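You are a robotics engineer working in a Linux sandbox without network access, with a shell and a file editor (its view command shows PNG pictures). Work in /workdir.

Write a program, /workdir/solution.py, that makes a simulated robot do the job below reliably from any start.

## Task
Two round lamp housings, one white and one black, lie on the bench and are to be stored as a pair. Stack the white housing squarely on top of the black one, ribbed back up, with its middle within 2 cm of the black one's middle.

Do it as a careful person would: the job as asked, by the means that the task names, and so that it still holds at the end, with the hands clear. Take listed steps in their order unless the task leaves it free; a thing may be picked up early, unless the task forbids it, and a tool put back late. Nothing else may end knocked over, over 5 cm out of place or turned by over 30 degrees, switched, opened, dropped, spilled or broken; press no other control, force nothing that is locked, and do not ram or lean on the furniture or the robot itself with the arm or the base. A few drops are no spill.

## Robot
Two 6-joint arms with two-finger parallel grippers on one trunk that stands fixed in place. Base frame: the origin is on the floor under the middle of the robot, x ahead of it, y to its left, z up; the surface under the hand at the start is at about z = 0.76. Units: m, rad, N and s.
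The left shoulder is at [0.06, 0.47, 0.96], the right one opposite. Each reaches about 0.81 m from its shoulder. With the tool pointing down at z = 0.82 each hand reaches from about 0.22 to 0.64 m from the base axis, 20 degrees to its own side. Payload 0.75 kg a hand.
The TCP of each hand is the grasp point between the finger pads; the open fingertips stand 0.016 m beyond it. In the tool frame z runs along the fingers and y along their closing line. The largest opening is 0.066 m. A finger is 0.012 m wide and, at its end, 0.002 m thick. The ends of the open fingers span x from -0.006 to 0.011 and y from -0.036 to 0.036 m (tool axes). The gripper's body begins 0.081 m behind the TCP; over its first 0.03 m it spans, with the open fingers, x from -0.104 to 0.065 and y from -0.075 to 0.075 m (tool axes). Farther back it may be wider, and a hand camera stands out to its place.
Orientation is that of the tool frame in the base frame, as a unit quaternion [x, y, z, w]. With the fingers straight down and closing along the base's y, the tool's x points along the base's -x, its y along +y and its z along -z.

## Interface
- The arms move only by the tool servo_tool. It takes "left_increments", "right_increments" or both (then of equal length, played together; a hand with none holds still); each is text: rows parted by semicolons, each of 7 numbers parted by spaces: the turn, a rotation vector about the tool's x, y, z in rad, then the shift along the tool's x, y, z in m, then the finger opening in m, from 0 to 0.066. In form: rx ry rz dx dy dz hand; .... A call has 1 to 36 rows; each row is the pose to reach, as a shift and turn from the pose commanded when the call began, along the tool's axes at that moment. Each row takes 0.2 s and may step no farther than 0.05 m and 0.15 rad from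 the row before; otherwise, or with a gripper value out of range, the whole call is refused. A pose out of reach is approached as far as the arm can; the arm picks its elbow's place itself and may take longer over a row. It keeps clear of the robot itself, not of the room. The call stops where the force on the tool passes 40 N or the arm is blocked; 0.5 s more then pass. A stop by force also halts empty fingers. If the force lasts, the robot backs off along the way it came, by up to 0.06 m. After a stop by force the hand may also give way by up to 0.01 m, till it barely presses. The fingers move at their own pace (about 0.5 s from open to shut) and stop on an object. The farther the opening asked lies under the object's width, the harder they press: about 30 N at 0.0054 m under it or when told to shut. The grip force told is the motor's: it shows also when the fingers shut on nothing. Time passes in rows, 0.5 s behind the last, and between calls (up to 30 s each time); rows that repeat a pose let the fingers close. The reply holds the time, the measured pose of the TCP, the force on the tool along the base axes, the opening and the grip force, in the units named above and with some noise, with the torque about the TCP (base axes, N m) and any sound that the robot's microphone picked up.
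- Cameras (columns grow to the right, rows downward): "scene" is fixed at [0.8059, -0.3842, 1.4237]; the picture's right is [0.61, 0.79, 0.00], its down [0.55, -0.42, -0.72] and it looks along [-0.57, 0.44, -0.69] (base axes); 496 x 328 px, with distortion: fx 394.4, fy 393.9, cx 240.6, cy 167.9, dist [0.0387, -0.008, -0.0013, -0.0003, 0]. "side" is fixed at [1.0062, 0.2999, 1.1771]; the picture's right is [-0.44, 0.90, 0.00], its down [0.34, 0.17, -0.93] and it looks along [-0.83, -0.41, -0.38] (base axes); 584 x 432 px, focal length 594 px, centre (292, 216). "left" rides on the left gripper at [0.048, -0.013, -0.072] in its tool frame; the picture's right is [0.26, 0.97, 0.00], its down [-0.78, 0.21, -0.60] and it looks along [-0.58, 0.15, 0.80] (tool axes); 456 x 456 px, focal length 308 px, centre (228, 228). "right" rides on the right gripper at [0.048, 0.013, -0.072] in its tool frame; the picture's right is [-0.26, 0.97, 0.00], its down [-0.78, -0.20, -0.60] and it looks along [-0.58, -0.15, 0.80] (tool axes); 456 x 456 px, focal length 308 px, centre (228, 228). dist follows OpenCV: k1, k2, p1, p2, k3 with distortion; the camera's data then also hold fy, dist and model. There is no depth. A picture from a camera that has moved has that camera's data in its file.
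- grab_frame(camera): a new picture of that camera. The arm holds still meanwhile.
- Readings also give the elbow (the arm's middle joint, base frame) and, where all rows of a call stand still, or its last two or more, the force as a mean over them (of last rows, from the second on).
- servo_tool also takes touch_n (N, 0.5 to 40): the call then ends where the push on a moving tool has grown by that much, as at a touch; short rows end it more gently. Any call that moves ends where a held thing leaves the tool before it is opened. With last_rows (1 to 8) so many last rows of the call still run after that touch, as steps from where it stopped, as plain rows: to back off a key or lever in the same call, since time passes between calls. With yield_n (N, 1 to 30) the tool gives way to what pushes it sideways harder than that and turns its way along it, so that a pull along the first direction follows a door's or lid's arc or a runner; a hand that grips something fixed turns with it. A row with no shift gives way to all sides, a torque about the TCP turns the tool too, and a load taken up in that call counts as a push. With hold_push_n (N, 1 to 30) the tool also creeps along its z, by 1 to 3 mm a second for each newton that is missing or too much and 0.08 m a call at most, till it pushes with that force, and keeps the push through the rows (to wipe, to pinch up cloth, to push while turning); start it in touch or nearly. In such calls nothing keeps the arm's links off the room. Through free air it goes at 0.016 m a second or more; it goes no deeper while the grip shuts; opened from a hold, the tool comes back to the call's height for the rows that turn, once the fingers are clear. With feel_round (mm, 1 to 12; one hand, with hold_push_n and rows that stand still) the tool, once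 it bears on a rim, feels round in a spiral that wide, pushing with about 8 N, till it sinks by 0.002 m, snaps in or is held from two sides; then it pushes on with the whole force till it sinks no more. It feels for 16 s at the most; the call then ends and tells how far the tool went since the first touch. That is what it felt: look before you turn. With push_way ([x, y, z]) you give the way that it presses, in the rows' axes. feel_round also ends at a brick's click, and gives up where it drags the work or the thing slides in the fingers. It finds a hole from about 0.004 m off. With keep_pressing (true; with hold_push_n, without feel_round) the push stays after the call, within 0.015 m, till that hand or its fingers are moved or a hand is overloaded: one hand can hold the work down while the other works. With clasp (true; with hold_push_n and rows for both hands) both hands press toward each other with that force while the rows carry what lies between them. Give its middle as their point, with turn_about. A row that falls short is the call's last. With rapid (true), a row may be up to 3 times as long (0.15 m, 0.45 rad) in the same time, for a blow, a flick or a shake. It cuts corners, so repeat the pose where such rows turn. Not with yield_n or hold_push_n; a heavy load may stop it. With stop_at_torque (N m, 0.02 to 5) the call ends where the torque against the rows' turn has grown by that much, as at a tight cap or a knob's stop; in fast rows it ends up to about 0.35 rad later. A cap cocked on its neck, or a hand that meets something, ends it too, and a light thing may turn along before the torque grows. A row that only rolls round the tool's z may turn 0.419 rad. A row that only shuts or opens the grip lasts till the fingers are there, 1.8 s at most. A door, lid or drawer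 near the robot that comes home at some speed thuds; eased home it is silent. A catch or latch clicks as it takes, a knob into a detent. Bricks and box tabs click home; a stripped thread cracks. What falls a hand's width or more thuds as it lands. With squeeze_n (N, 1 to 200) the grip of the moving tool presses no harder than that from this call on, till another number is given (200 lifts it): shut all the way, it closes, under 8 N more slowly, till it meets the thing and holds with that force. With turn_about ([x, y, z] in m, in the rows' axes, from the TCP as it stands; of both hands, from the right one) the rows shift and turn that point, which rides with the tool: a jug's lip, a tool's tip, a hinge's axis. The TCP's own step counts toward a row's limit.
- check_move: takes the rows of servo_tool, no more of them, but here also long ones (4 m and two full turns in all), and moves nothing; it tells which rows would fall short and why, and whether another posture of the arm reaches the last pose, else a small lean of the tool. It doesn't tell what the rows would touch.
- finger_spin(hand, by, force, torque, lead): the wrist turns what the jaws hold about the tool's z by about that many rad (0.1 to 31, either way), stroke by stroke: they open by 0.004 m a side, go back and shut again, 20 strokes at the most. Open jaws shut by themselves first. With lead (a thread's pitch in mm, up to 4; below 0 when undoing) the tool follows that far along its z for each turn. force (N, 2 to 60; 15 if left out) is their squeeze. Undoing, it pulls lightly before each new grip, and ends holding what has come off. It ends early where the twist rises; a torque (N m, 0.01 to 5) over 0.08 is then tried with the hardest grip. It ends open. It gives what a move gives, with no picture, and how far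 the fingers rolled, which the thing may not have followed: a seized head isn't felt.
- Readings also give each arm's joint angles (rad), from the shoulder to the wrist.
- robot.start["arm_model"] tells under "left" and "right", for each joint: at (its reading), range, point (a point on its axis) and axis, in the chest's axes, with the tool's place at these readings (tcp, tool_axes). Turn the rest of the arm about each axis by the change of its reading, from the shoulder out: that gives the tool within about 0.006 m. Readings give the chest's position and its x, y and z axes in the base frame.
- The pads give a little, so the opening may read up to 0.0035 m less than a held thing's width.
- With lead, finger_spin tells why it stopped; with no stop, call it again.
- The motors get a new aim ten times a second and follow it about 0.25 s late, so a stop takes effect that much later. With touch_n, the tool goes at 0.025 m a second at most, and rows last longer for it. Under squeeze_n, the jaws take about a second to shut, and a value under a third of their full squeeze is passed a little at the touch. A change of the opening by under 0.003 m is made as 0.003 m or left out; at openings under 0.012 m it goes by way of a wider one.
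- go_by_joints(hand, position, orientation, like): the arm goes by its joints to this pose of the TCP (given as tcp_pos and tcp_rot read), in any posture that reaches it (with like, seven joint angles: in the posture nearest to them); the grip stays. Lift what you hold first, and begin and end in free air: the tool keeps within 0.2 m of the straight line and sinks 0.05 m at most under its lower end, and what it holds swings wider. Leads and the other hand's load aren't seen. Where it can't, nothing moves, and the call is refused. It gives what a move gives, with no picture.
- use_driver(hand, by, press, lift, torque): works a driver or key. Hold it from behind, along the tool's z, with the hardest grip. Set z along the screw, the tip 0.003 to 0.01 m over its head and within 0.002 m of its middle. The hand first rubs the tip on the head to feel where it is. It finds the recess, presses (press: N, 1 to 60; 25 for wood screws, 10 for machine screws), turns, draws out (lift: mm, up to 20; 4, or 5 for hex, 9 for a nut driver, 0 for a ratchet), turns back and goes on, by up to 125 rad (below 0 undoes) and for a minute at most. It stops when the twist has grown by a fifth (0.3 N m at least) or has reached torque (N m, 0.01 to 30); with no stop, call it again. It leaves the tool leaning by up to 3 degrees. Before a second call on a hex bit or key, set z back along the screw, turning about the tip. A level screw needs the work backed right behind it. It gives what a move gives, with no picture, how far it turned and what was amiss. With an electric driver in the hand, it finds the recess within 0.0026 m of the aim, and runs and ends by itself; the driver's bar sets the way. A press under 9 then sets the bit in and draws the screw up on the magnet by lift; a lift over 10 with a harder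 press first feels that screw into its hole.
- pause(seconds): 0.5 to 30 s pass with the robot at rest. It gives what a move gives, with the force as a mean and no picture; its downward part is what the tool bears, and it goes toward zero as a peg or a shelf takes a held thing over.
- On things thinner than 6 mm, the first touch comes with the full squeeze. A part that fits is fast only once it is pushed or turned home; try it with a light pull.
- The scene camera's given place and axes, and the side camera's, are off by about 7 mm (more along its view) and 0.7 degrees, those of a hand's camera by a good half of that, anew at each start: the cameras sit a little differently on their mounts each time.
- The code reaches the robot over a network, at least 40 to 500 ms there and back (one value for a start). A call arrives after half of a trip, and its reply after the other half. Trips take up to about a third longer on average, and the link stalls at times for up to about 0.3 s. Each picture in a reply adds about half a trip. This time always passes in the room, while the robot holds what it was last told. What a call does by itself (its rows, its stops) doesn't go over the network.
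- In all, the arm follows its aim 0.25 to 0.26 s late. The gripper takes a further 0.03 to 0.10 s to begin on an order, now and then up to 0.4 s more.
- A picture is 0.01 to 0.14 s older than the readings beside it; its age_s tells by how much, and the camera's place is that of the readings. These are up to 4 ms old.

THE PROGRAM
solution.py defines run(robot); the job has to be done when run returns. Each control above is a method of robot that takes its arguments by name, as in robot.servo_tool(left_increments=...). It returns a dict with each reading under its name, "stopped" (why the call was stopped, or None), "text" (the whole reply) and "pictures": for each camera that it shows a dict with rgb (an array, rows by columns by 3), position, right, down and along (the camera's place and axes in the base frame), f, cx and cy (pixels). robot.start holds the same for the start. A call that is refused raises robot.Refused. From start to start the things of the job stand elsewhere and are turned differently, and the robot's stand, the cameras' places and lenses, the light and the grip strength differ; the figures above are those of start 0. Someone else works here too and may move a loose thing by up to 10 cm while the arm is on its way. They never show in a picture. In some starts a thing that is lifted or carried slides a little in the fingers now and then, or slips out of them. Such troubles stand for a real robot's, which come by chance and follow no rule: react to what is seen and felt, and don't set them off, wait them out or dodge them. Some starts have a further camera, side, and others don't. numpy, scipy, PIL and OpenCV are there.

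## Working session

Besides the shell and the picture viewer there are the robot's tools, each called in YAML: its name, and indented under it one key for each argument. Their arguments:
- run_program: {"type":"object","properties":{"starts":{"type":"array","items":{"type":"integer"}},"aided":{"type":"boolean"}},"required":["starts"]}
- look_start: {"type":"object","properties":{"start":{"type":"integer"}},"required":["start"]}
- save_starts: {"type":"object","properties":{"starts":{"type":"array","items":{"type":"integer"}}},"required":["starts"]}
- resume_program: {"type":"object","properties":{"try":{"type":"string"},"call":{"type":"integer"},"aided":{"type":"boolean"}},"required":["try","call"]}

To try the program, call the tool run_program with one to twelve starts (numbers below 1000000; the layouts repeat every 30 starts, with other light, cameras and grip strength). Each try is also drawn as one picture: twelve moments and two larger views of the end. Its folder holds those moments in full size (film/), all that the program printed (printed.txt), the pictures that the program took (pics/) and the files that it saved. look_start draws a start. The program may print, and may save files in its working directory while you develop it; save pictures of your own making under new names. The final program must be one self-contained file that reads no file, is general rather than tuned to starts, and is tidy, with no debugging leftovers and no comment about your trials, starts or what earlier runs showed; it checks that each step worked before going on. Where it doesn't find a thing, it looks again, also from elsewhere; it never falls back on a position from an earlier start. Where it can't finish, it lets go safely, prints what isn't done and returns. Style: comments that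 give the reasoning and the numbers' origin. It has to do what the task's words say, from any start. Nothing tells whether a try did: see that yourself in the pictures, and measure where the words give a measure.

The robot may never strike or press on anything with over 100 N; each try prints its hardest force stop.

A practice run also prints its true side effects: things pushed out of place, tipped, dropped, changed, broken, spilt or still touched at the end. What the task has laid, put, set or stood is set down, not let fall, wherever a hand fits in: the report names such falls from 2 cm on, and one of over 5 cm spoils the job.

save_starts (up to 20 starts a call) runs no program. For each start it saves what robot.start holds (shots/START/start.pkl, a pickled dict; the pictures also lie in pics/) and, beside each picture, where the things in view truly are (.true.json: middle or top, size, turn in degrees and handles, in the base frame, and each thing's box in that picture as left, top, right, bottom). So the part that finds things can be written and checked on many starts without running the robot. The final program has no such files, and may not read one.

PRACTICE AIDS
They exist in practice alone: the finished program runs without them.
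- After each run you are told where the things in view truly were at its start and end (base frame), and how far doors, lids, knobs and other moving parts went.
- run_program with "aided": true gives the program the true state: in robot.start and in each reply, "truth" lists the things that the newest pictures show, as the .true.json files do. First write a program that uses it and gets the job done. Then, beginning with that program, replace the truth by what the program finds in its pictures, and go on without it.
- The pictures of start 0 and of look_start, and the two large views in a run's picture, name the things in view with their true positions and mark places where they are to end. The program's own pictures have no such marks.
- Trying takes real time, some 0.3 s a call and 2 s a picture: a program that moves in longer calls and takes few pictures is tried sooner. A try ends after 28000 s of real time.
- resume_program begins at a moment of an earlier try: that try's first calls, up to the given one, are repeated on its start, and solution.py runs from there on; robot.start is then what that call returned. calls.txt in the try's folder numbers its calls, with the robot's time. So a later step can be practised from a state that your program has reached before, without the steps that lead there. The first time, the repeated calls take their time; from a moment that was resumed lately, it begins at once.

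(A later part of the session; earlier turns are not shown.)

run_program:
  starts: [212,213,214,215,217,218,219,223,224,225]

```text
start 212: the program ran to its end; ended at 142 s after 107 calls; force stops 0; side effects: none; picture: runs/029_start212/film.png
truly, at the start (base frame, m): downlight housing middle [0.468, 0.422, 0.781], turned 140.0 degrees; downlight housing middle [0.367, -0.106, 0.78], turned 95.0 degrees; spring clip middle [0.359, -0.027, 0.783], turned to -0.0 degrees (shut 0.0, open 145.0); spring clip middle [0.529, 0.371, 0.783], turned to -0.0 degrees (shut 0.0, open 145.0); spring clip middle [0.408, 0.473, 0.785], turned to -0.0 degrees (shut 0.0, open 145.0); spring clip middle [0.375, -0.185, 0.783], turned to -0.0 degrees (shut 0.0, open 145.0)
truly, at the end (base frame, m): downlight housing middle [0.367, -0.105, 0.819], turned 145.0 degrees; downlight housing middle [0.367, -0.106, 0.78], turned 95.0 degrees; spring clip middle [0.302, -0.06, 0.822], turned to -0.0 degrees (shut 0.0, open 145.0); spring clip middle [0.432, -0.151, 0.822], turned to -0.0 degrees (shut 0.0, open 145.0); spring clip middle [0.359, -0.027, 0.783], turned to -0.0 degrees (shut 0.0, open 145.0); spring clip middle [0.375, -0.185, 0.783], turned to -0.0 degrees (shut 0.0, open 145.0); polybag middle [0.375, -0.446, 0.76]; polybag middle [0.68, -0.426, 0.76]
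truly, parts that move: spring clip turns from 0 (shut) to 145 (open) degrees: -0 at the start, -0 to -0 on the way, -0 at the end; spring clip turns from 0 (shut) to 145 (open) degrees: -0 at the start, -0 to -0 on the way, -0 at the end; spring clip turns from 0 (shut) to 145 (open) degrees: -0 at the start, -0 to -0 on the way, -0 at the end; spring clip turns from 0 (shut) to 145 (open) degrees: -0 at the start, -0 to -0 on the way, -0 at the end; spring clip turns from 0 (shut) to 145 (open) degrees: 0.1 at the start, 0.1 to 0.1 on the way, 0.1 at the end; spring clip turns from 0 (shut) to 145 (open) degrees: 0.1 at the start, 0.1 to 0.1 on the way, 0.1 at the end; spring clip turns from 0 (shut) to 145 (open) degrees: -0 at the start, -0 to -0 on the way, -0 at the end; spring clip turns from 0 (shut) to 145 (open) degrees: -0 at the start, -0 to -0 on the way, -0 at the end
The left hand carries the white housing onto the black one.
Done: the white housing lies on the black one, 1 mm off its middle and 1 degrees off level.

start 213: the program ran to its end; ended at 106 s after 69 calls; force stops 0; side effects: none; picture: runs/029_start213/film.png
truly, at the start (base frame, m): downlight housing middle [0.518, 0.222, 0.781], turned 140.0 degrees; downlight housing middle [0.464, -0.082, 0.78], turned -59.0 degrees; spring clip middle [0.423, -0.014, 0.783], turned to -0.0 degrees (shut 0.0, open 145.0); spring clip middle [0.458, 0.273, 0.785], turned to -0.0 degrees (shut 0.0, open 145.0); spring clip middle [0.505, -0.15, 0.783], turned to -0.0 degrees (shut 0.0, open 145.0); spring clip middle [0.579, 0.171, 0.783], turned to -0.0 degrees (shut 0.0, open 145.0)
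truly, at the end (base frame, m): downlight housing middle [0.464, -0.083, 0.819], turned 140.0 degrees; downlight housing middle [0.464, -0.082, 0.78], turned -59.0 degrees; spring clip middle [0.403, -0.032, 0.822], turned to -0.0 degrees (shut 0.0, open 145.0); spring clip middle [0.423, -0.014, 0.783], turned to -0.0 degrees (shut 0.0, open 145.0); spring clip middle [0.525, -0.134, 0.822], turned to -0.0 degrees (shut 0.0, open 145.0); spring clip middle [0.505, -0.15, 0.783], turned to -0.0 degrees (shut 0.0, open 145.0)
truly, parts that move: spring clip turns from 0 (shut) to 145 (open) degrees: -0 at the start, -0 to -0 on the way, -0 at the end; spring clip turns from 0 (shut) to 145 (open) degrees: -0 at the start, -0 to -0 on the way, -0 at the end; spring clip turns from 0 (shut) to 145 (open) degrees: -0 at the start, -0 to -0 on the way, -0 at the end; spring clip turns from 0 (shut) to 145 (open) degrees: -0 at the start, -0 to -0 on the way, -0 at the end; spring clip turns from 0 (shut) to 145 (open) degrees: -0 at the start, -0 to -0 on the way, -0 at the end; spring clip turns from 0 (shut) to 145 (open) degrees: 0.7 at the start, 0.7 to 0.7 on the way, 0.7 at the end; spring clip turns from 0 (shut) to 145 (open) degrees: -0 at the start, -0 to -0 on the way, -0 at the end; spring clip turns from 0 (shut) to 145 (open) degrees: -0 at the start, -0 to -0 on the way, -0 at the end
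The left hand carries the white housing onto the black one.
Done: the white housing lies on the black one, 0 mm off its middle and 1 degrees off level.

start 214: the program ran to its end; ended at 248 s after 147 calls; force stops 0; side effects: none; picture: runs/029_start214/film.png
truly, at the start (base frame, m): downlight housing middle [0.518, 0.172, 0.781], turned 140.0 degrees; downlight housing middle [0.465, -0.178, 0.78], turned -47.0 degrees; spring clip middle [0.458, 0.223, 0.785], turned to -0.0 degrees (shut 0.0, open 145.0); spring clip middle [0.411, -0.12, 0.783], turned to -0.0 degrees (shut 0.0, open 145.0); spring clip middle [0.579, 0.121, 0.783], turned to -0.0 degrees (shut 0.0, open 145.0); spring clip middle [0.519, -0.236, 0.783], turned to -0.0 degrees (shut 0.0, open 145.0)
truly, at the end (base frame, m): downlight housing middle [0.548, -0.17, 0.819], turned 97.0 degrees; downlight housing middle [0.548, -0.169, 0.78], turned -46.0 degrees; spring clip middle [0.557, -0.248, 0.822], turned to -0.0 degrees (shut 0.0, open 145.0); spring clip middle [0.538, -0.091, 0.822], turned to -0.0 degrees (shut 0.0, open 145.0); spring clip middle [0.493, -0.112, 0.783], turned to -0.0 degrees (shut 0.0, open 145.0); spring clip middle [0.603, -0.226, 0.783], turned to -0.0 degrees (shut 0.0, open 145.0); polybag middle [0.73, -0.676, 0.76]; polybag middle [0.425, -0.696, 0.76]
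truly, parts that move: spring clip turns from 0 (shut) to 145 (open) degrees: -0 at the start, -0 to -0 on the way, -0 at the end; spring clip turns from 0 (shut) to 145 (open) degrees: -0 at the start, -0 to -0 on the way, -0 at the end; spring clip turns from 0 (shut) to 145 (open) degrees: -0 at the start, -0 to -0 on the way, -0 at the end; spring clip turns from 0 (shut) to 145 (open) degrees: -0 at the start, -0 to -0 on the way, -0 at the end; spring clip turns from 0 (shut) to 145 (open) degrees: -0 at the start, -0 to -0 on the way, -0 at the end; spring clip turns from 0 (shut) to 145 (open) degrees: -0 at the start, -0 to -0 on the way, -0 at the end; spring clip turns from 0 (shut) to 145 (open) degrees: -0 at the start, -0 to -0 on the way, -0 at the end; spring clip turns from 0 (shut) to 145 (open) degrees: -0 at the start, -0 to -0 on the way, -0 at the end
The left hand carries the white housing beside the black one.
The right hand carries the white housing onto the black one.
Done: the white housing lies on the black one, 1 mm off its middle and 1 degrees off level.

start 215: the program ran to its end; ended at 105 s after 76 calls; force stops 0; side effects: none; picture: runs/029_start215/film.png
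truly, at the start (base frame, m): downlight housing middle [0.468, 0.172, 0.781], turned 140.0 degrees; downlight housing middle [0.322, -0.139, 0.78], turned -82.0 degrees; spring clip middle [0.408, 0.223, 0.785], turned to -0.0 degrees (shut 0.0, open 145.0); spring clip middle [0.311, -0.061, 0.783], turned to -0.0 degrees (shut 0.0, open 145.0); spring clip middle [0.529, 0.121, 0.783], turned to -0.0 degrees (shut 0.0, open 145.0); spring clip middle [0.333, -0.217, 0.783], turned to -0.0 degrees (shut 0.0, open 145.0)
truly, at the end (base frame, m): downlight housing middle [0.322, -0.14, 0.819], turned 137.0 degrees; downlight housing middle [0.322, -0.139, 0.78], turned -82.0 degrees; spring clip middle [0.264, -0.086, 0.822], turned to -0.0 degrees (shut 0.0, open 145.0); spring clip middle [0.38, -0.194, 0.822], turned to -0.0 degrees (shut 0.0, open 145.0); spring clip middle [0.311, -0.061, 0.783], turned to -0.0 degrees (shut 0.0, open 145.0); spring clip middle [0.333, -0.217, 0.783], turned to -0.0 degrees (shut 0.0, open 145.0)
truly, parts that move: spring clip turns from 0 (shut) to 145 (open) degrees: -0 at the start, -0 to -0 on the way, -0 at the end; spring clip turns from 0 (shut) to 145 (open) degrees: -0 at the start, -0 to -0 on the way, -0 at the end; spring clip turns from 0 (shut) to 145 (open) degrees: -0 at the start, -0 to -0 on the way, -0 at the end; spring clip turns from 0 (shut) to 145 (open) degrees: -0 at the start, -0 to -0 on the way, -0 at the end; spring clip turns from 0 (shut) to 145 (open) degrees: -0 at the start, -0 to -0 on the way, -0 at the end; spring clip turns from 0 (shut) to 145 (open) degrees: -0 at the start, -0 to -0 on the way, -0 at the end; spring clip turns from 0 (shut) to 145 (open) degrees: -0 at the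 start, -0 to -0 on the way, -0 at the end; spring clip turns from 0 (shut) to 145 (open) degrees: -0 at the start, -0 to -0 on the way, -0 at the end
The left hand carries the white housing onto the black one.
Done: the white housing lies on the black one, 1 mm off its middle and 0 degrees off level.

start 217: the program ran to its end; ended at 182 s after 132 calls; force stops 0; side effects: none; picture: runs/029_start217/film.png
truly, at the start (base frame, m): downlight housing middle [0.568, 0.172, 0.781], turned 140.0 degrees; downlight housing middle [0.472, -0.17, 0.78], turned 39.0 degrees; spring clip middle [0.41, -0.22, 0.783], turned to -0.0 degrees (shut 0.0, open 145.0); spring clip middle [0.534, -0.121, 0.783], turned to -0.0 degrees (shut 0.0, open 145.0)
truly, at the end (base frame, m): downlight housing middle [0.472, -0.171, 0.819], turned 118.0 degrees; downlight housing middle [0.472, -0.17, 0.78], turned 39.0 degrees; spring clip middle [0.51, -0.241, 0.822], turned to -0.0 degrees (shut 0.0, open 145.0); spring clip middle [0.435, -0.101, 0.822], turned to -0.0 degrees (shut 0.0, open 145.0); spring clip middle [0.41, -0.22, 0.783], turned to -0.0 degrees (shut 0.0, open 145.0); spring clip middle [0.534, -0.121, 0.783], turned to -0.0 degrees (shut 0.0, open 145.0); polybag middle [0.475, -0.696, 0.76]
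truly, parts that move: spring clip turns from 0 (shut) to 145 (open) degrees: -0 at the start, -0 to -0 on the way, -0 at the end; spring clip turns from 0 (shut) to 145 (open) degrees: -0 at the start, -0 to -0 on the way, -0 at the end; spring clip turns from 0 (shut) to 145 (open) degrees: -0 at the start, -0 to -0 on the way, -0 at the end; spring clip turns from 0 (shut) to 145 (open) degrees: -0 at the start, -0 to -0 on the way, -0 at the end; spring clip turns from 0 (shut) to 145 (open) degrees: -0 at the start, -0 to -0 on the way, -0 at the end; spring clip turns from 0 (shut) to 145 (open) degrees: 0 at the start, 0 to 0 on the way, 0 at the end; spring clip turns from 0 (shut) to 145 (open) degrees: -0 at the start, -0 to -0 on the way, -0 at the end; spring clip turns from 0 (shut) to 145 (open) degrees: 1.2 at the start, 1.2 to 1.2 on the way, 1.2 at the end
The left hand carries the white housing beside the black one.
The right hand carries the white housing onto the black one.
Looking again, as the white housing is not where it was.
The left hand carries the white housing onto the black one.
Done: the white housing lies on the black one, 1 mm off its middle and 1 degrees off level.

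start 218: the program ran to its end; ended at 126 s after 85 calls; force stops 0; side effects: none; picture: runs/029_start218/film.png
truly, at the start (base frame, m): downlight housing middle [0.468, 0.322, 0.781], turned 140.0 degrees; downlight housing middle [0.37, -0.048, 0.78], turned -118.0 degrees; spring clip middle [0.408, 0.373, 0.785], turned to -0.0 degrees (shut 0.0, open 145.0); spring clip middle [0.333, -0.118, 0.783], turned to -0.0 degrees (shut 0.0, open 145.0); spring clip middle [0.407, 0.022, 0.783], turned to -0.0 degrees (shut 0.0, open 145.0); spring clip middle [0.529, 0.271, 0.783], turned to -0.0 degrees (shut 0.0, open 145.0)
truly, at the end (base frame, m): downlight housing middle [0.37, -0.048, 0.819], turned 135.0 degrees; downlight housing middle [0.37, -0.048, 0.78], turned -118.0 degrees; spring clip middle [0.314, 0.008, 0.822], turned to -0.0 degrees (shut 0.0, open 145.0); spring clip middle [0.426, -0.105, 0.822], turned to -0.0 degrees (shut 0.0, open 145.0); spring clip middle [0.407, 0.022, 0.783], turned to -0.0 degrees (shut 0.0, open 145.0); spring clip middle [0.333, -0.118, 0.783], turned to -0.0 degrees (shut 0.0, open 145.0); polybag middle [0.375, -0.546, 0.76]; polybag middle [0.68, -0.526, 0.76]
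truly, parts that move: spring clip turns from 0 (shut) to 145 (open) degrees: -0 at the start, -0 to -0 on the way, -0 at the end; spring clip turns from 0 (shut) to 145 (open) degrees: -0 at the start, -0 to -0 on the way, -0 at the end; spring clip turns from 0 (shut) to 145 (open) degrees: -0 at the start, -0 to -0 on the way, -0 at the end; spring clip turns from 0 (shut) to 145 (open) degrees: -0 at the start, -0 to -0 on the way, -0 at the end; spring clip turns from 0 (shut) to 145 (open) degrees: -0 at the start, -0 to -0 on the way, -0 at the end; spring clip turns from 0 (shut) to 145 (open) degrees: -0 at the start, -0 to -0 on the way, -0 at the end; spring clip turns from 0 (shut) to 145 (open) degrees: -0 at the start, -0 to -0 on the way, -0 at the end; spring clip turns from 0 (shut) to 145 (open) degrees: -0 at the start, -0 to -0 on the way, -0 at the end
The left hand carries the white housing onto the black one.
Done: the white housing lies on the black one, 0 mm off its middle and 1 degrees off level.

start 219: the program ran to its end; ended at 116 s after 80 calls; force stops 0; side effects: none; picture: runs/029_start219/film.png
truly, at the start (base frame, m): downlight housing middle [0.468, 0.172, 0.781], turned 140.0 degrees; downlight housing middle [0.347, -0.154, 0.78], turned -71.0 degrees; spring clip middle [0.408, 0.223, 0.785], turned to -0.0 degrees (shut 0.0, open 145.0); spring clip middle [0.529, 0.121, 0.783], turned to -0.0 degrees (shut 0.0, open 145.0); spring clip middle [0.322, -0.079, 0.783], turned to -0.0 degrees (shut 0.0, open 145.0); spring clip middle [0.372, -0.229, 0.783], turned to -0.0 degrees (shut 0.0, open 145.0)
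truly, at the end (base frame, m): downlight housing middle [0.347, -0.155, 0.819], turned 124.0 degrees; downlight housing middle [0.347, -0.154, 0.78], turned -71.0 degrees; spring clip middle [0.303, -0.089, 0.823], turned to -0.0 degrees (shut 0.0, open 145.0); spring clip middle [0.391, -0.221, 0.821], turned to -0.0 degrees (shut 0.0, open 145.0); spring clip middle [0.322, -0.079, 0.783], turned to -0.0 degrees (shut 0.0, open 145.0); spring clip middle [0.372, -0.229, 0.783], turned to -0.0 degrees (shut 0.0, open 145.0); polybag middle [0.375, -0.696, 0.76]
truly, parts that move: spring clip turns from 0 (shut) to 145 (open) degrees: -0 at the start, -0 to -0 on the way, -0 at the end; spring clip turns from 0 (shut) to 145 (open) degrees: -0 at the start, -0 to -0 on the way, -0 at the end; spring clip turns from 0 (shut) to 145 (open) degrees: -0 at the start, -0 to -0 on the way, -0 at the end; spring clip turns from 0 (shut) to 145 (open) degrees: -0 at the start, -0 to -0 on the way, -0 at the end; spring clip turns from 0 (shut) to 145 (open) degrees: -0 at the start, -0 to -0 on the way, -0 at the end; spring clip turns from 0 (shut) to 145 (open) degrees: -0 at the start, -0 to -0 on the way, -0 at the end; spring clip turns from 0 (shut) to 145 (open) degrees: -0 at the start, -0 to -0 on the way, -0 at the end; spring clip turns from 0 (shut) to 145 (open) degrees: 0.3 at the start, 0.3 to 0.3 on the way, 0.3 at the end
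The left hand carries the white housing onto the black one.
Done: the white housing lies on the black one, 0 mm off its middle and 0 degrees off level.

start 223: the program ran to its end; ended at 80 s after 60 calls; force stops 0; side effects: none; picture: runs/029_start223/film.png
truly, at the start (base frame, m): downlight housing middle [0.568, 0.222, 0.781], turned 140.0 degrees; downlight housing middle [0.446, -0.106, 0.78], turned 98.0 degrees; spring clip middle [0.508, 0.273, 0.785], turned to -0.0 degrees (shut 0.0, open 145.0); spring clip middle [0.435, -0.028, 0.783], turned to -0.0 degrees (shut 0.0, open 145.0); spring clip middle [0.457, -0.184, 0.783], turned to -0.0 degrees (shut 0.0, open 145.0); spring clip middle [0.629, 0.171, 0.783], turned to -0.0 degrees (shut 0.0, open 145.0)
truly, at the end (base frame, m): downlight housing middle [0.446, -0.106, 0.819], turned 139.0 degrees; downlight housing middle [0.446, -0.106, 0.78], turned 98.0 degrees; spring clip middle [0.387, -0.054, 0.822], turned to -0.0 degrees (shut 0.0, open 145.0); spring clip middle [0.505, -0.159, 0.822], turned to -0.0 degrees (shut 0.0, open 145.0); spring clip middle [0.457, -0.184, 0.783], turned to -0.0 degrees (shut 0.0, open 145.0); spring clip middle [0.435, -0.028, 0.783], turned to -0.0 degrees (shut 0.0, open 145.0)
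truly, parts that move: spring clip turns from 0 (shut) to 145 (open) degrees: -0 at the start, -0 to -0 on the way, -0 at the end; spring clip turns from 0 (shut) to 145 (open) degrees: -0 at the start, -0 to -0 on the way, -0 at the end; spring clip turns from 0 (shut) to 145 (open) degrees: -0 at the start, -0 to -0 on the way, -0 at the end; spring clip turns from 0 (shut) to 145 (open) degrees: -0 at the start, -0 to -0 on the way, -0 at the end; spring clip turns from 0 (shut) to 145 (open) degrees: -0 at the start, -0 to -0 on the way, -0 at the end; spring clip turns from 0 (shut) to 145 (open) degrees: -0 at the start, -0 to -0 on the way, -0 at the end; spring clip turns from 0 (shut) to 145 (open) degrees: 0.6 at the start, 0.6 to 0.6 on the way, 0.6 at the end; spring clip turns from 0 (shut) to 145 (open) degrees: -0 at the start, -0 to -0 on the way, -0 at the end
The left hand carries the white housing onto the black one.
Done: the white housing lies on the black one, 0 mm off its middle and 1 degrees off level.

start 224: the program ran to its end; ended at 143 s after 80 calls; force stops 0; side effects: none; picture: runs/029_start224/film.png
truly, at the start (base frame, m): downlight housing middle [0.468, 0.172, 0.781], turned 140.0 degrees; downlight housing middle [0.314, -0.169, 0.78], turned -92.0 degrees; spring clip middle [0.408, 0.223, 0.785], turned to -0.0 degrees (shut 0.0, open 145.0); spring clip middle [0.311, -0.248, 0.783], turned to -0.0 degrees (shut 0.0, open 145.0); spring clip middle [0.316, -0.09, 0.783], turned to -0.0 degrees (shut 0.0, open 145.0); spring clip middle [0.529, 0.121, 0.783], turned to -0.0 degrees (shut 0.0, open 145.0)
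truly, at the end (base frame, m): downlight housing middle [0.314, -0.169, 0.819], turned 111.0 degrees; downlight housing middle [0.314, -0.169, 0.78], turned -92.0 degrees; spring clip middle [0.285, -0.095, 0.822], turned to -0.0 degrees (shut 0.0, open 145.0); spring clip middle [0.343, -0.243, 0.822], turned to -0.0 degrees (shut 0.0, open 145.0); spring clip middle [0.316, -0.09, 0.783], turned to -0.0 degrees (shut 0.0, open 145.0); spring clip middle [0.311, -0.248, 0.783], turned to -0.0 degrees (shut 0.0, open 145.0); polybag middle [0.375, -0.696, 0.76]
truly, parts that move: spring clip turns from 0 (shut) to 145 (open) degrees: -0 at the start, -0 to -0 on the way, -0 at the end; spring clip turns from 0 (shut) to 145 (open) degrees: -0 at the start, -0 to -0 on the way, -0 at the end; spring clip turns from 0 (shut) to 145 (open) degrees: -0 at the start, -0 to -0 on the way, -0 at the end; spring clip turns from 0 (shut) to 145 (open) degrees: -0 at the start, -0 to -0 on the way, -0 at the end; spring clip turns from 0 (shut) to 145 (open) degrees: -0 at the start, -0 to -0 on the way, -0 at the end; spring clip turns from 0 (shut) to 145 (open) degrees: -0 at the start, -0 to -0 on the way, -0 at the end; spring clip turns from 0 (shut) to 145 (open) degrees: -0 at the start, -0 to -0 on the way, -0 at the end; spring clip turns from 0 (shut) to 145 (open) degrees: -0 at the start, -0 to -0 on the way, -0 at the end
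The left hand carries the white housing onto the black one.
Done: the white housing lies on the black one, 0 mm off its middle and 1 degrees off level.

start 225: the program ran to its end; ended at 109 s after 80 calls; force stops 0; side effects: none; picture: runs/029_start225/film.png
truly, at the start (base frame, m): downlight housing middle [0.518, 0.172, 0.781], turned 140.0 degrees; downlight housing middle [0.367, -0.169, 0.78], turned 89.0 degrees; spring clip middle [0.369, -0.09, 0.783], turned to -0.0 degrees (shut 0.0, open 145.0); spring clip middle [0.458, 0.223, 0.785], turned to -0.0 degrees (shut 0.0, open 145.0); spring clip middle [0.365, -0.248, 0.783], turned to -0.0 degrees (shut 0.0, open 145.0); spring clip middle [0.579, 0.121, 0.783], turned to -0.0 degrees (shut 0.0, open 145.0)
truly, at the end (base frame, m): downlight housing middle [0.366, -0.169, 0.819], turned 119.0 degrees; downlight housing middle [0.367, -0.169, 0.78], turned 89.0 degrees; spring clip middle [0.328, -0.1, 0.822], turned to -0.0 degrees (shut 0.0, open 145.0); spring clip middle [0.404, -0.239, 0.822], turned to -0.0 degrees (shut 0.0, open 145.0); spring clip middle [0.369, -0.09, 0.783], turned to -0.0 degrees (shut 0.0, open 145.0); spring clip middle [0.365, -0.248, 0.783], turned to -0.0 degrees (shut 0.0, open 145.0); polybag middle [0.425, -0.696, 0.76]
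truly, parts that move: spring clip turns from 0 (shut) to 145 (open) degrees: -0 at the start, -0 to -0 on the way, -0 at the end; spring clip turns from 0 (shut) to 145 (open) degrees: -0 at the start, -0 to -0 on the way, -0 at the end; spring clip turns from 0 (shut) to 145 (open) degrees: -0 at the start, -0 to -0 on the way, -0 at the end; spring clip turns from 0 (shut) to 145 (open) degrees: -0 at the start, -0 to -0 on the way, -0 at the end; spring clip turns from 0 (shut) to 145 (open) degrees: -0 at the start, -0 to -0 on the way, -0 at the end; spring clip turns from 0 (shut) to 145 (open) degrees: -0 at the start, -0 to -0 on the way, -0 at the end; spring clip turns from 0 (shut) to 145 (open) degrees: 1.1 at the start, 1.1 to 1.1 on the way, 1.1 at the end; spring clip turns from 0 (shut) to 145 (open) degrees: -0 at the start, -0 to -0 on the way, -0 at the end
The left hand carries the white housing onto the black one.
Done: the white housing lies on the black one, 1 mm off its middle and 1 degrees off level.
```

View /workdir/runs/029_start214/film.png

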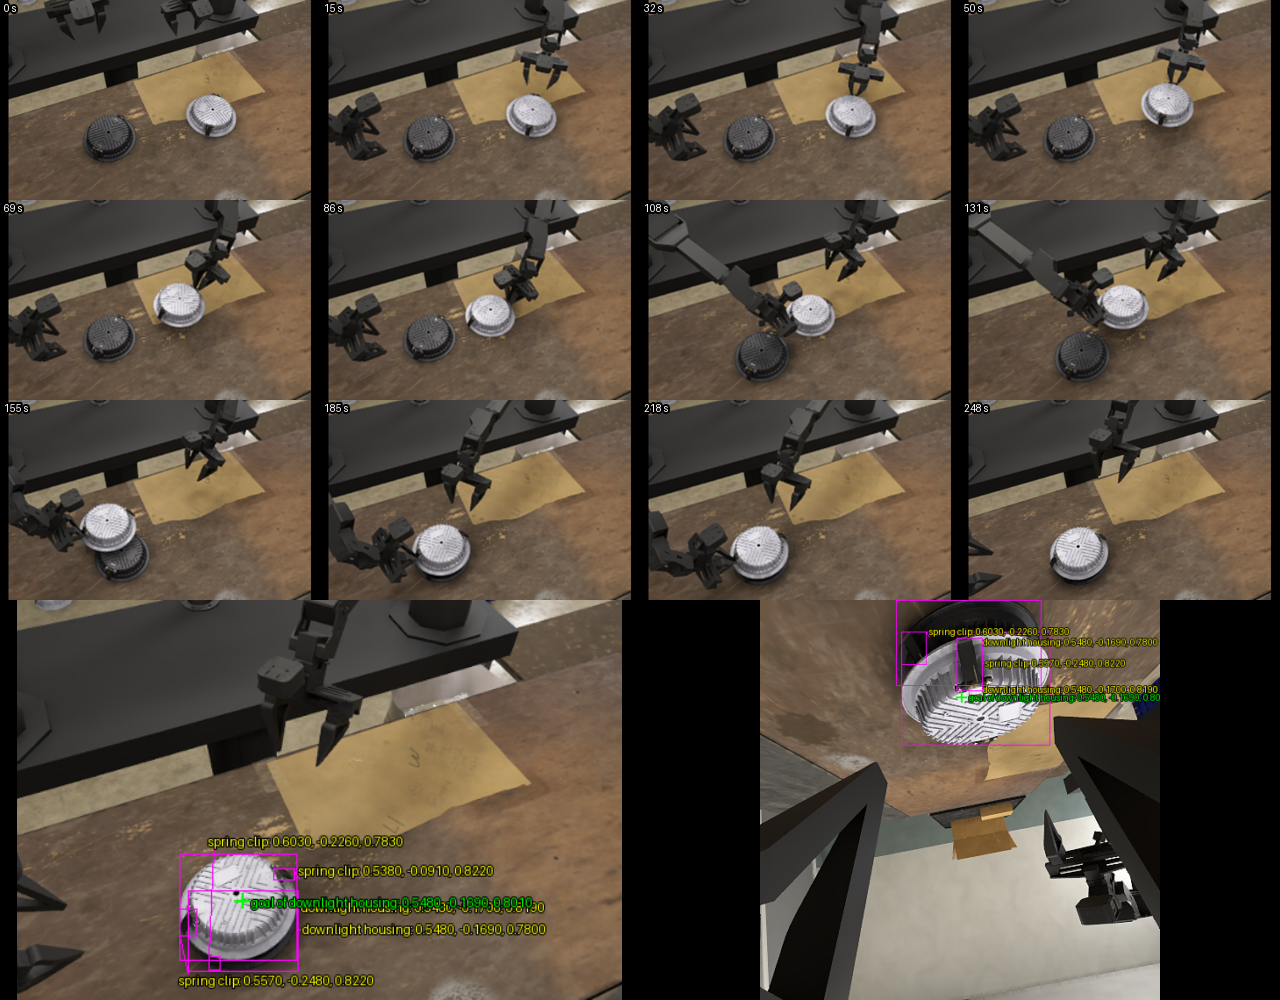

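View /workdir/runs/029_start217/film.png

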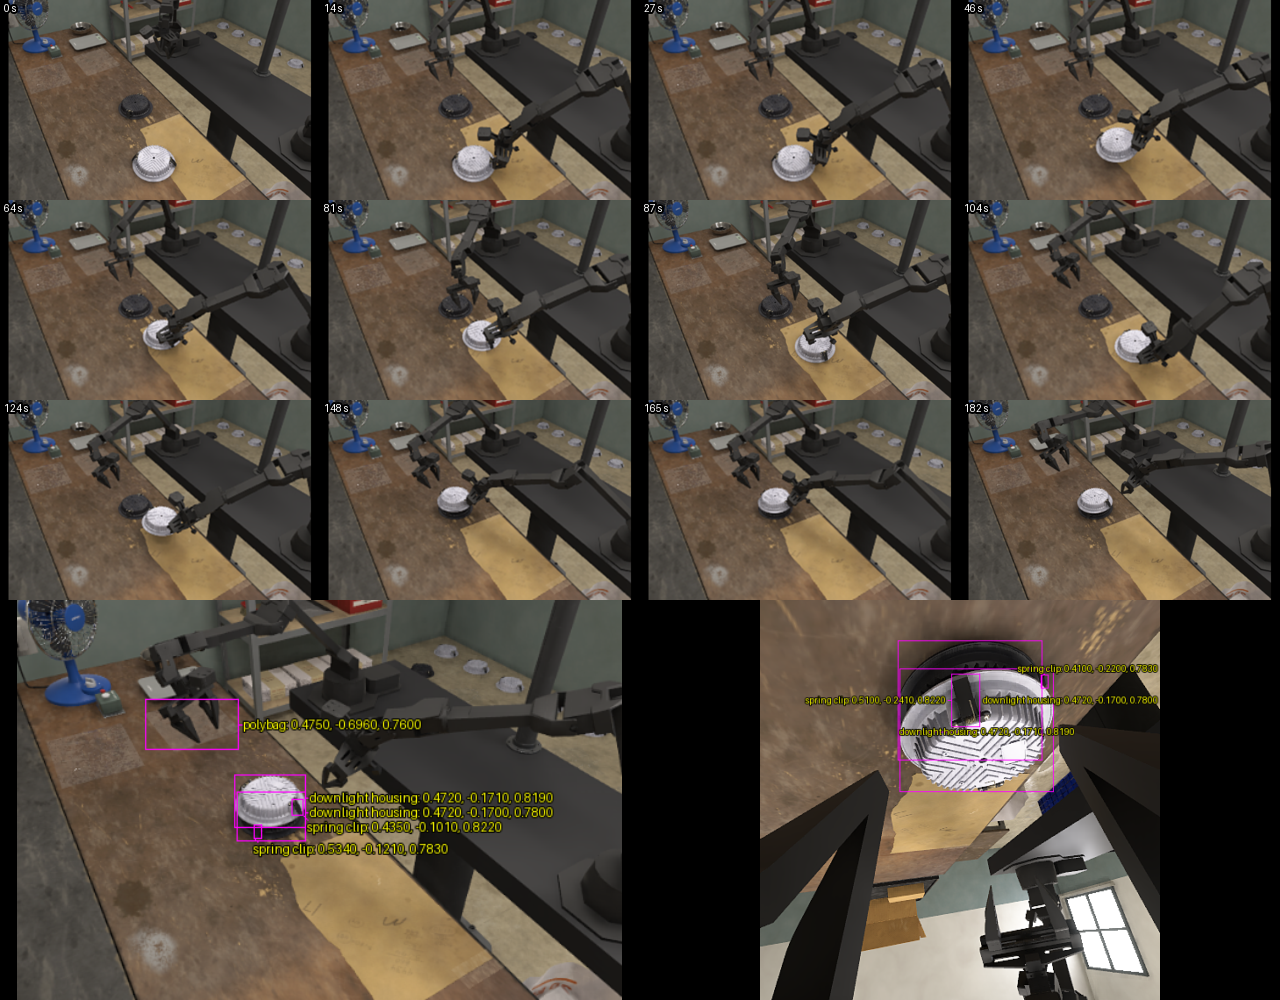

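```bash
cd /workdir; ls runs/029_start214; ls runs/029_start214/pics | grep png | tr '\n' ' '; echo; head -20 runs/029_start214/calls.txt | cut -c1-150
```

```text
calls.txt
film
film.png
pics
printed.txt
solution.py
000_left.png 000_right.png 000_scene.png 000_side.png 001_left.png 002_right.png 003_scene.png 004_side.png 008_left.png 012_left.png 013_right.png 025_left.png 034_left.png 038_left.png 042_left.png 044_left.png 047_left.png 053_left.png 056_left.png 057_right.png 069_left.png 070_right.png 071_scene.png 072_side.png 075_right.png 077_right.png 078_left.png 086_right.png 093_right.png 097_right.png 099_right.png 104_right.png 107_right.png 109_right.png 114_left.png 115_right.png 119_right.png 122_right.png 129_left.png 130_right.png 142_left.png 143_right.png 150_left.png 151_right.png 158_left.png 159_right.png 167_left.png 168_right.png 172_left.png 173_right.png 174_scene.png 175_side.png 
1 0.2 s grab_frame
2 1.2 s grab_frame
3 2.0 s grab_frame
4 2.9 s grab_frame
5 9.0 s servo_tool
6 10.8 s servo_tool
7 11.1 s grab_frame
8 13.5 s servo_tool
9 15.3 s servo_tool
10 15.7 s grab_frame
11 16.3 s grab_frame
12 19.1 s servo_tool
13 20.9 s servo_tool
14 22.7 s servo_tool
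15 24.7 s servo_tool
16 26.6 s servo_tool
17 28.4 s servo_tool
18 30.2 s servo_tool
19 32.0 s servo_tool
20 32.3 s grab_frame
```

```bash
cd /workdir && python3 - <<'EOF'
from PIL import Image, ImageDraw
d='runs/029_start214/pics/'
n=['057_right','070_right','071_scene','072_side','075_right','077_right','078_left','086_right']
W=Image.new('RGB',(4*380,2*380))
for i,k in enumerate(n):
    im=Image.open(d+k+'.png').convert('RGB'); im.thumbnail((378,378)); ImageDraw.Draw(im).text((4,4),k,fill=(255,255,0))
    W.paste(im,((i%4)*380,(i//4)*380))
W.save('dev/m214.png')
EOF
sed -n 52,72p runs/029_start214/calls.txt | tr '\n' ';'; ls runs/029_start214/film
```

```text
52 90.4 s servo_tool;53 93.7 s servo_tool;54 94.0 s grab_frame;55 95.0 s grab_frame;56 96.0 s grab_frame;57 96.9 s grab_frame;58 101.9 s servo_tool;59 102.2 s grab_frame;60 104.5 s servo_tool;61 104.9 s grab_frame;62 105.5 s grab_frame;63 108.2 s servo_tool;64 110.1 s servo_tool;65 111.9 s servo_tool;66 113.7 s servo_tool;67 115.6 s servo_tool;68 115.9 s grab_frame;69 118.3 s servo_tool;70 120.4 s servo_tool;71 122.4 s servo_tool;72 124.4 s servo_tool;00_0s.png
01_15s.png
02_32s.png
03_50s.png
04_69s.png
05_86s.png
06_108s.png
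07_131s.png
08_155s.png
09_185s.png
10_218s.png
11_248s.png
```

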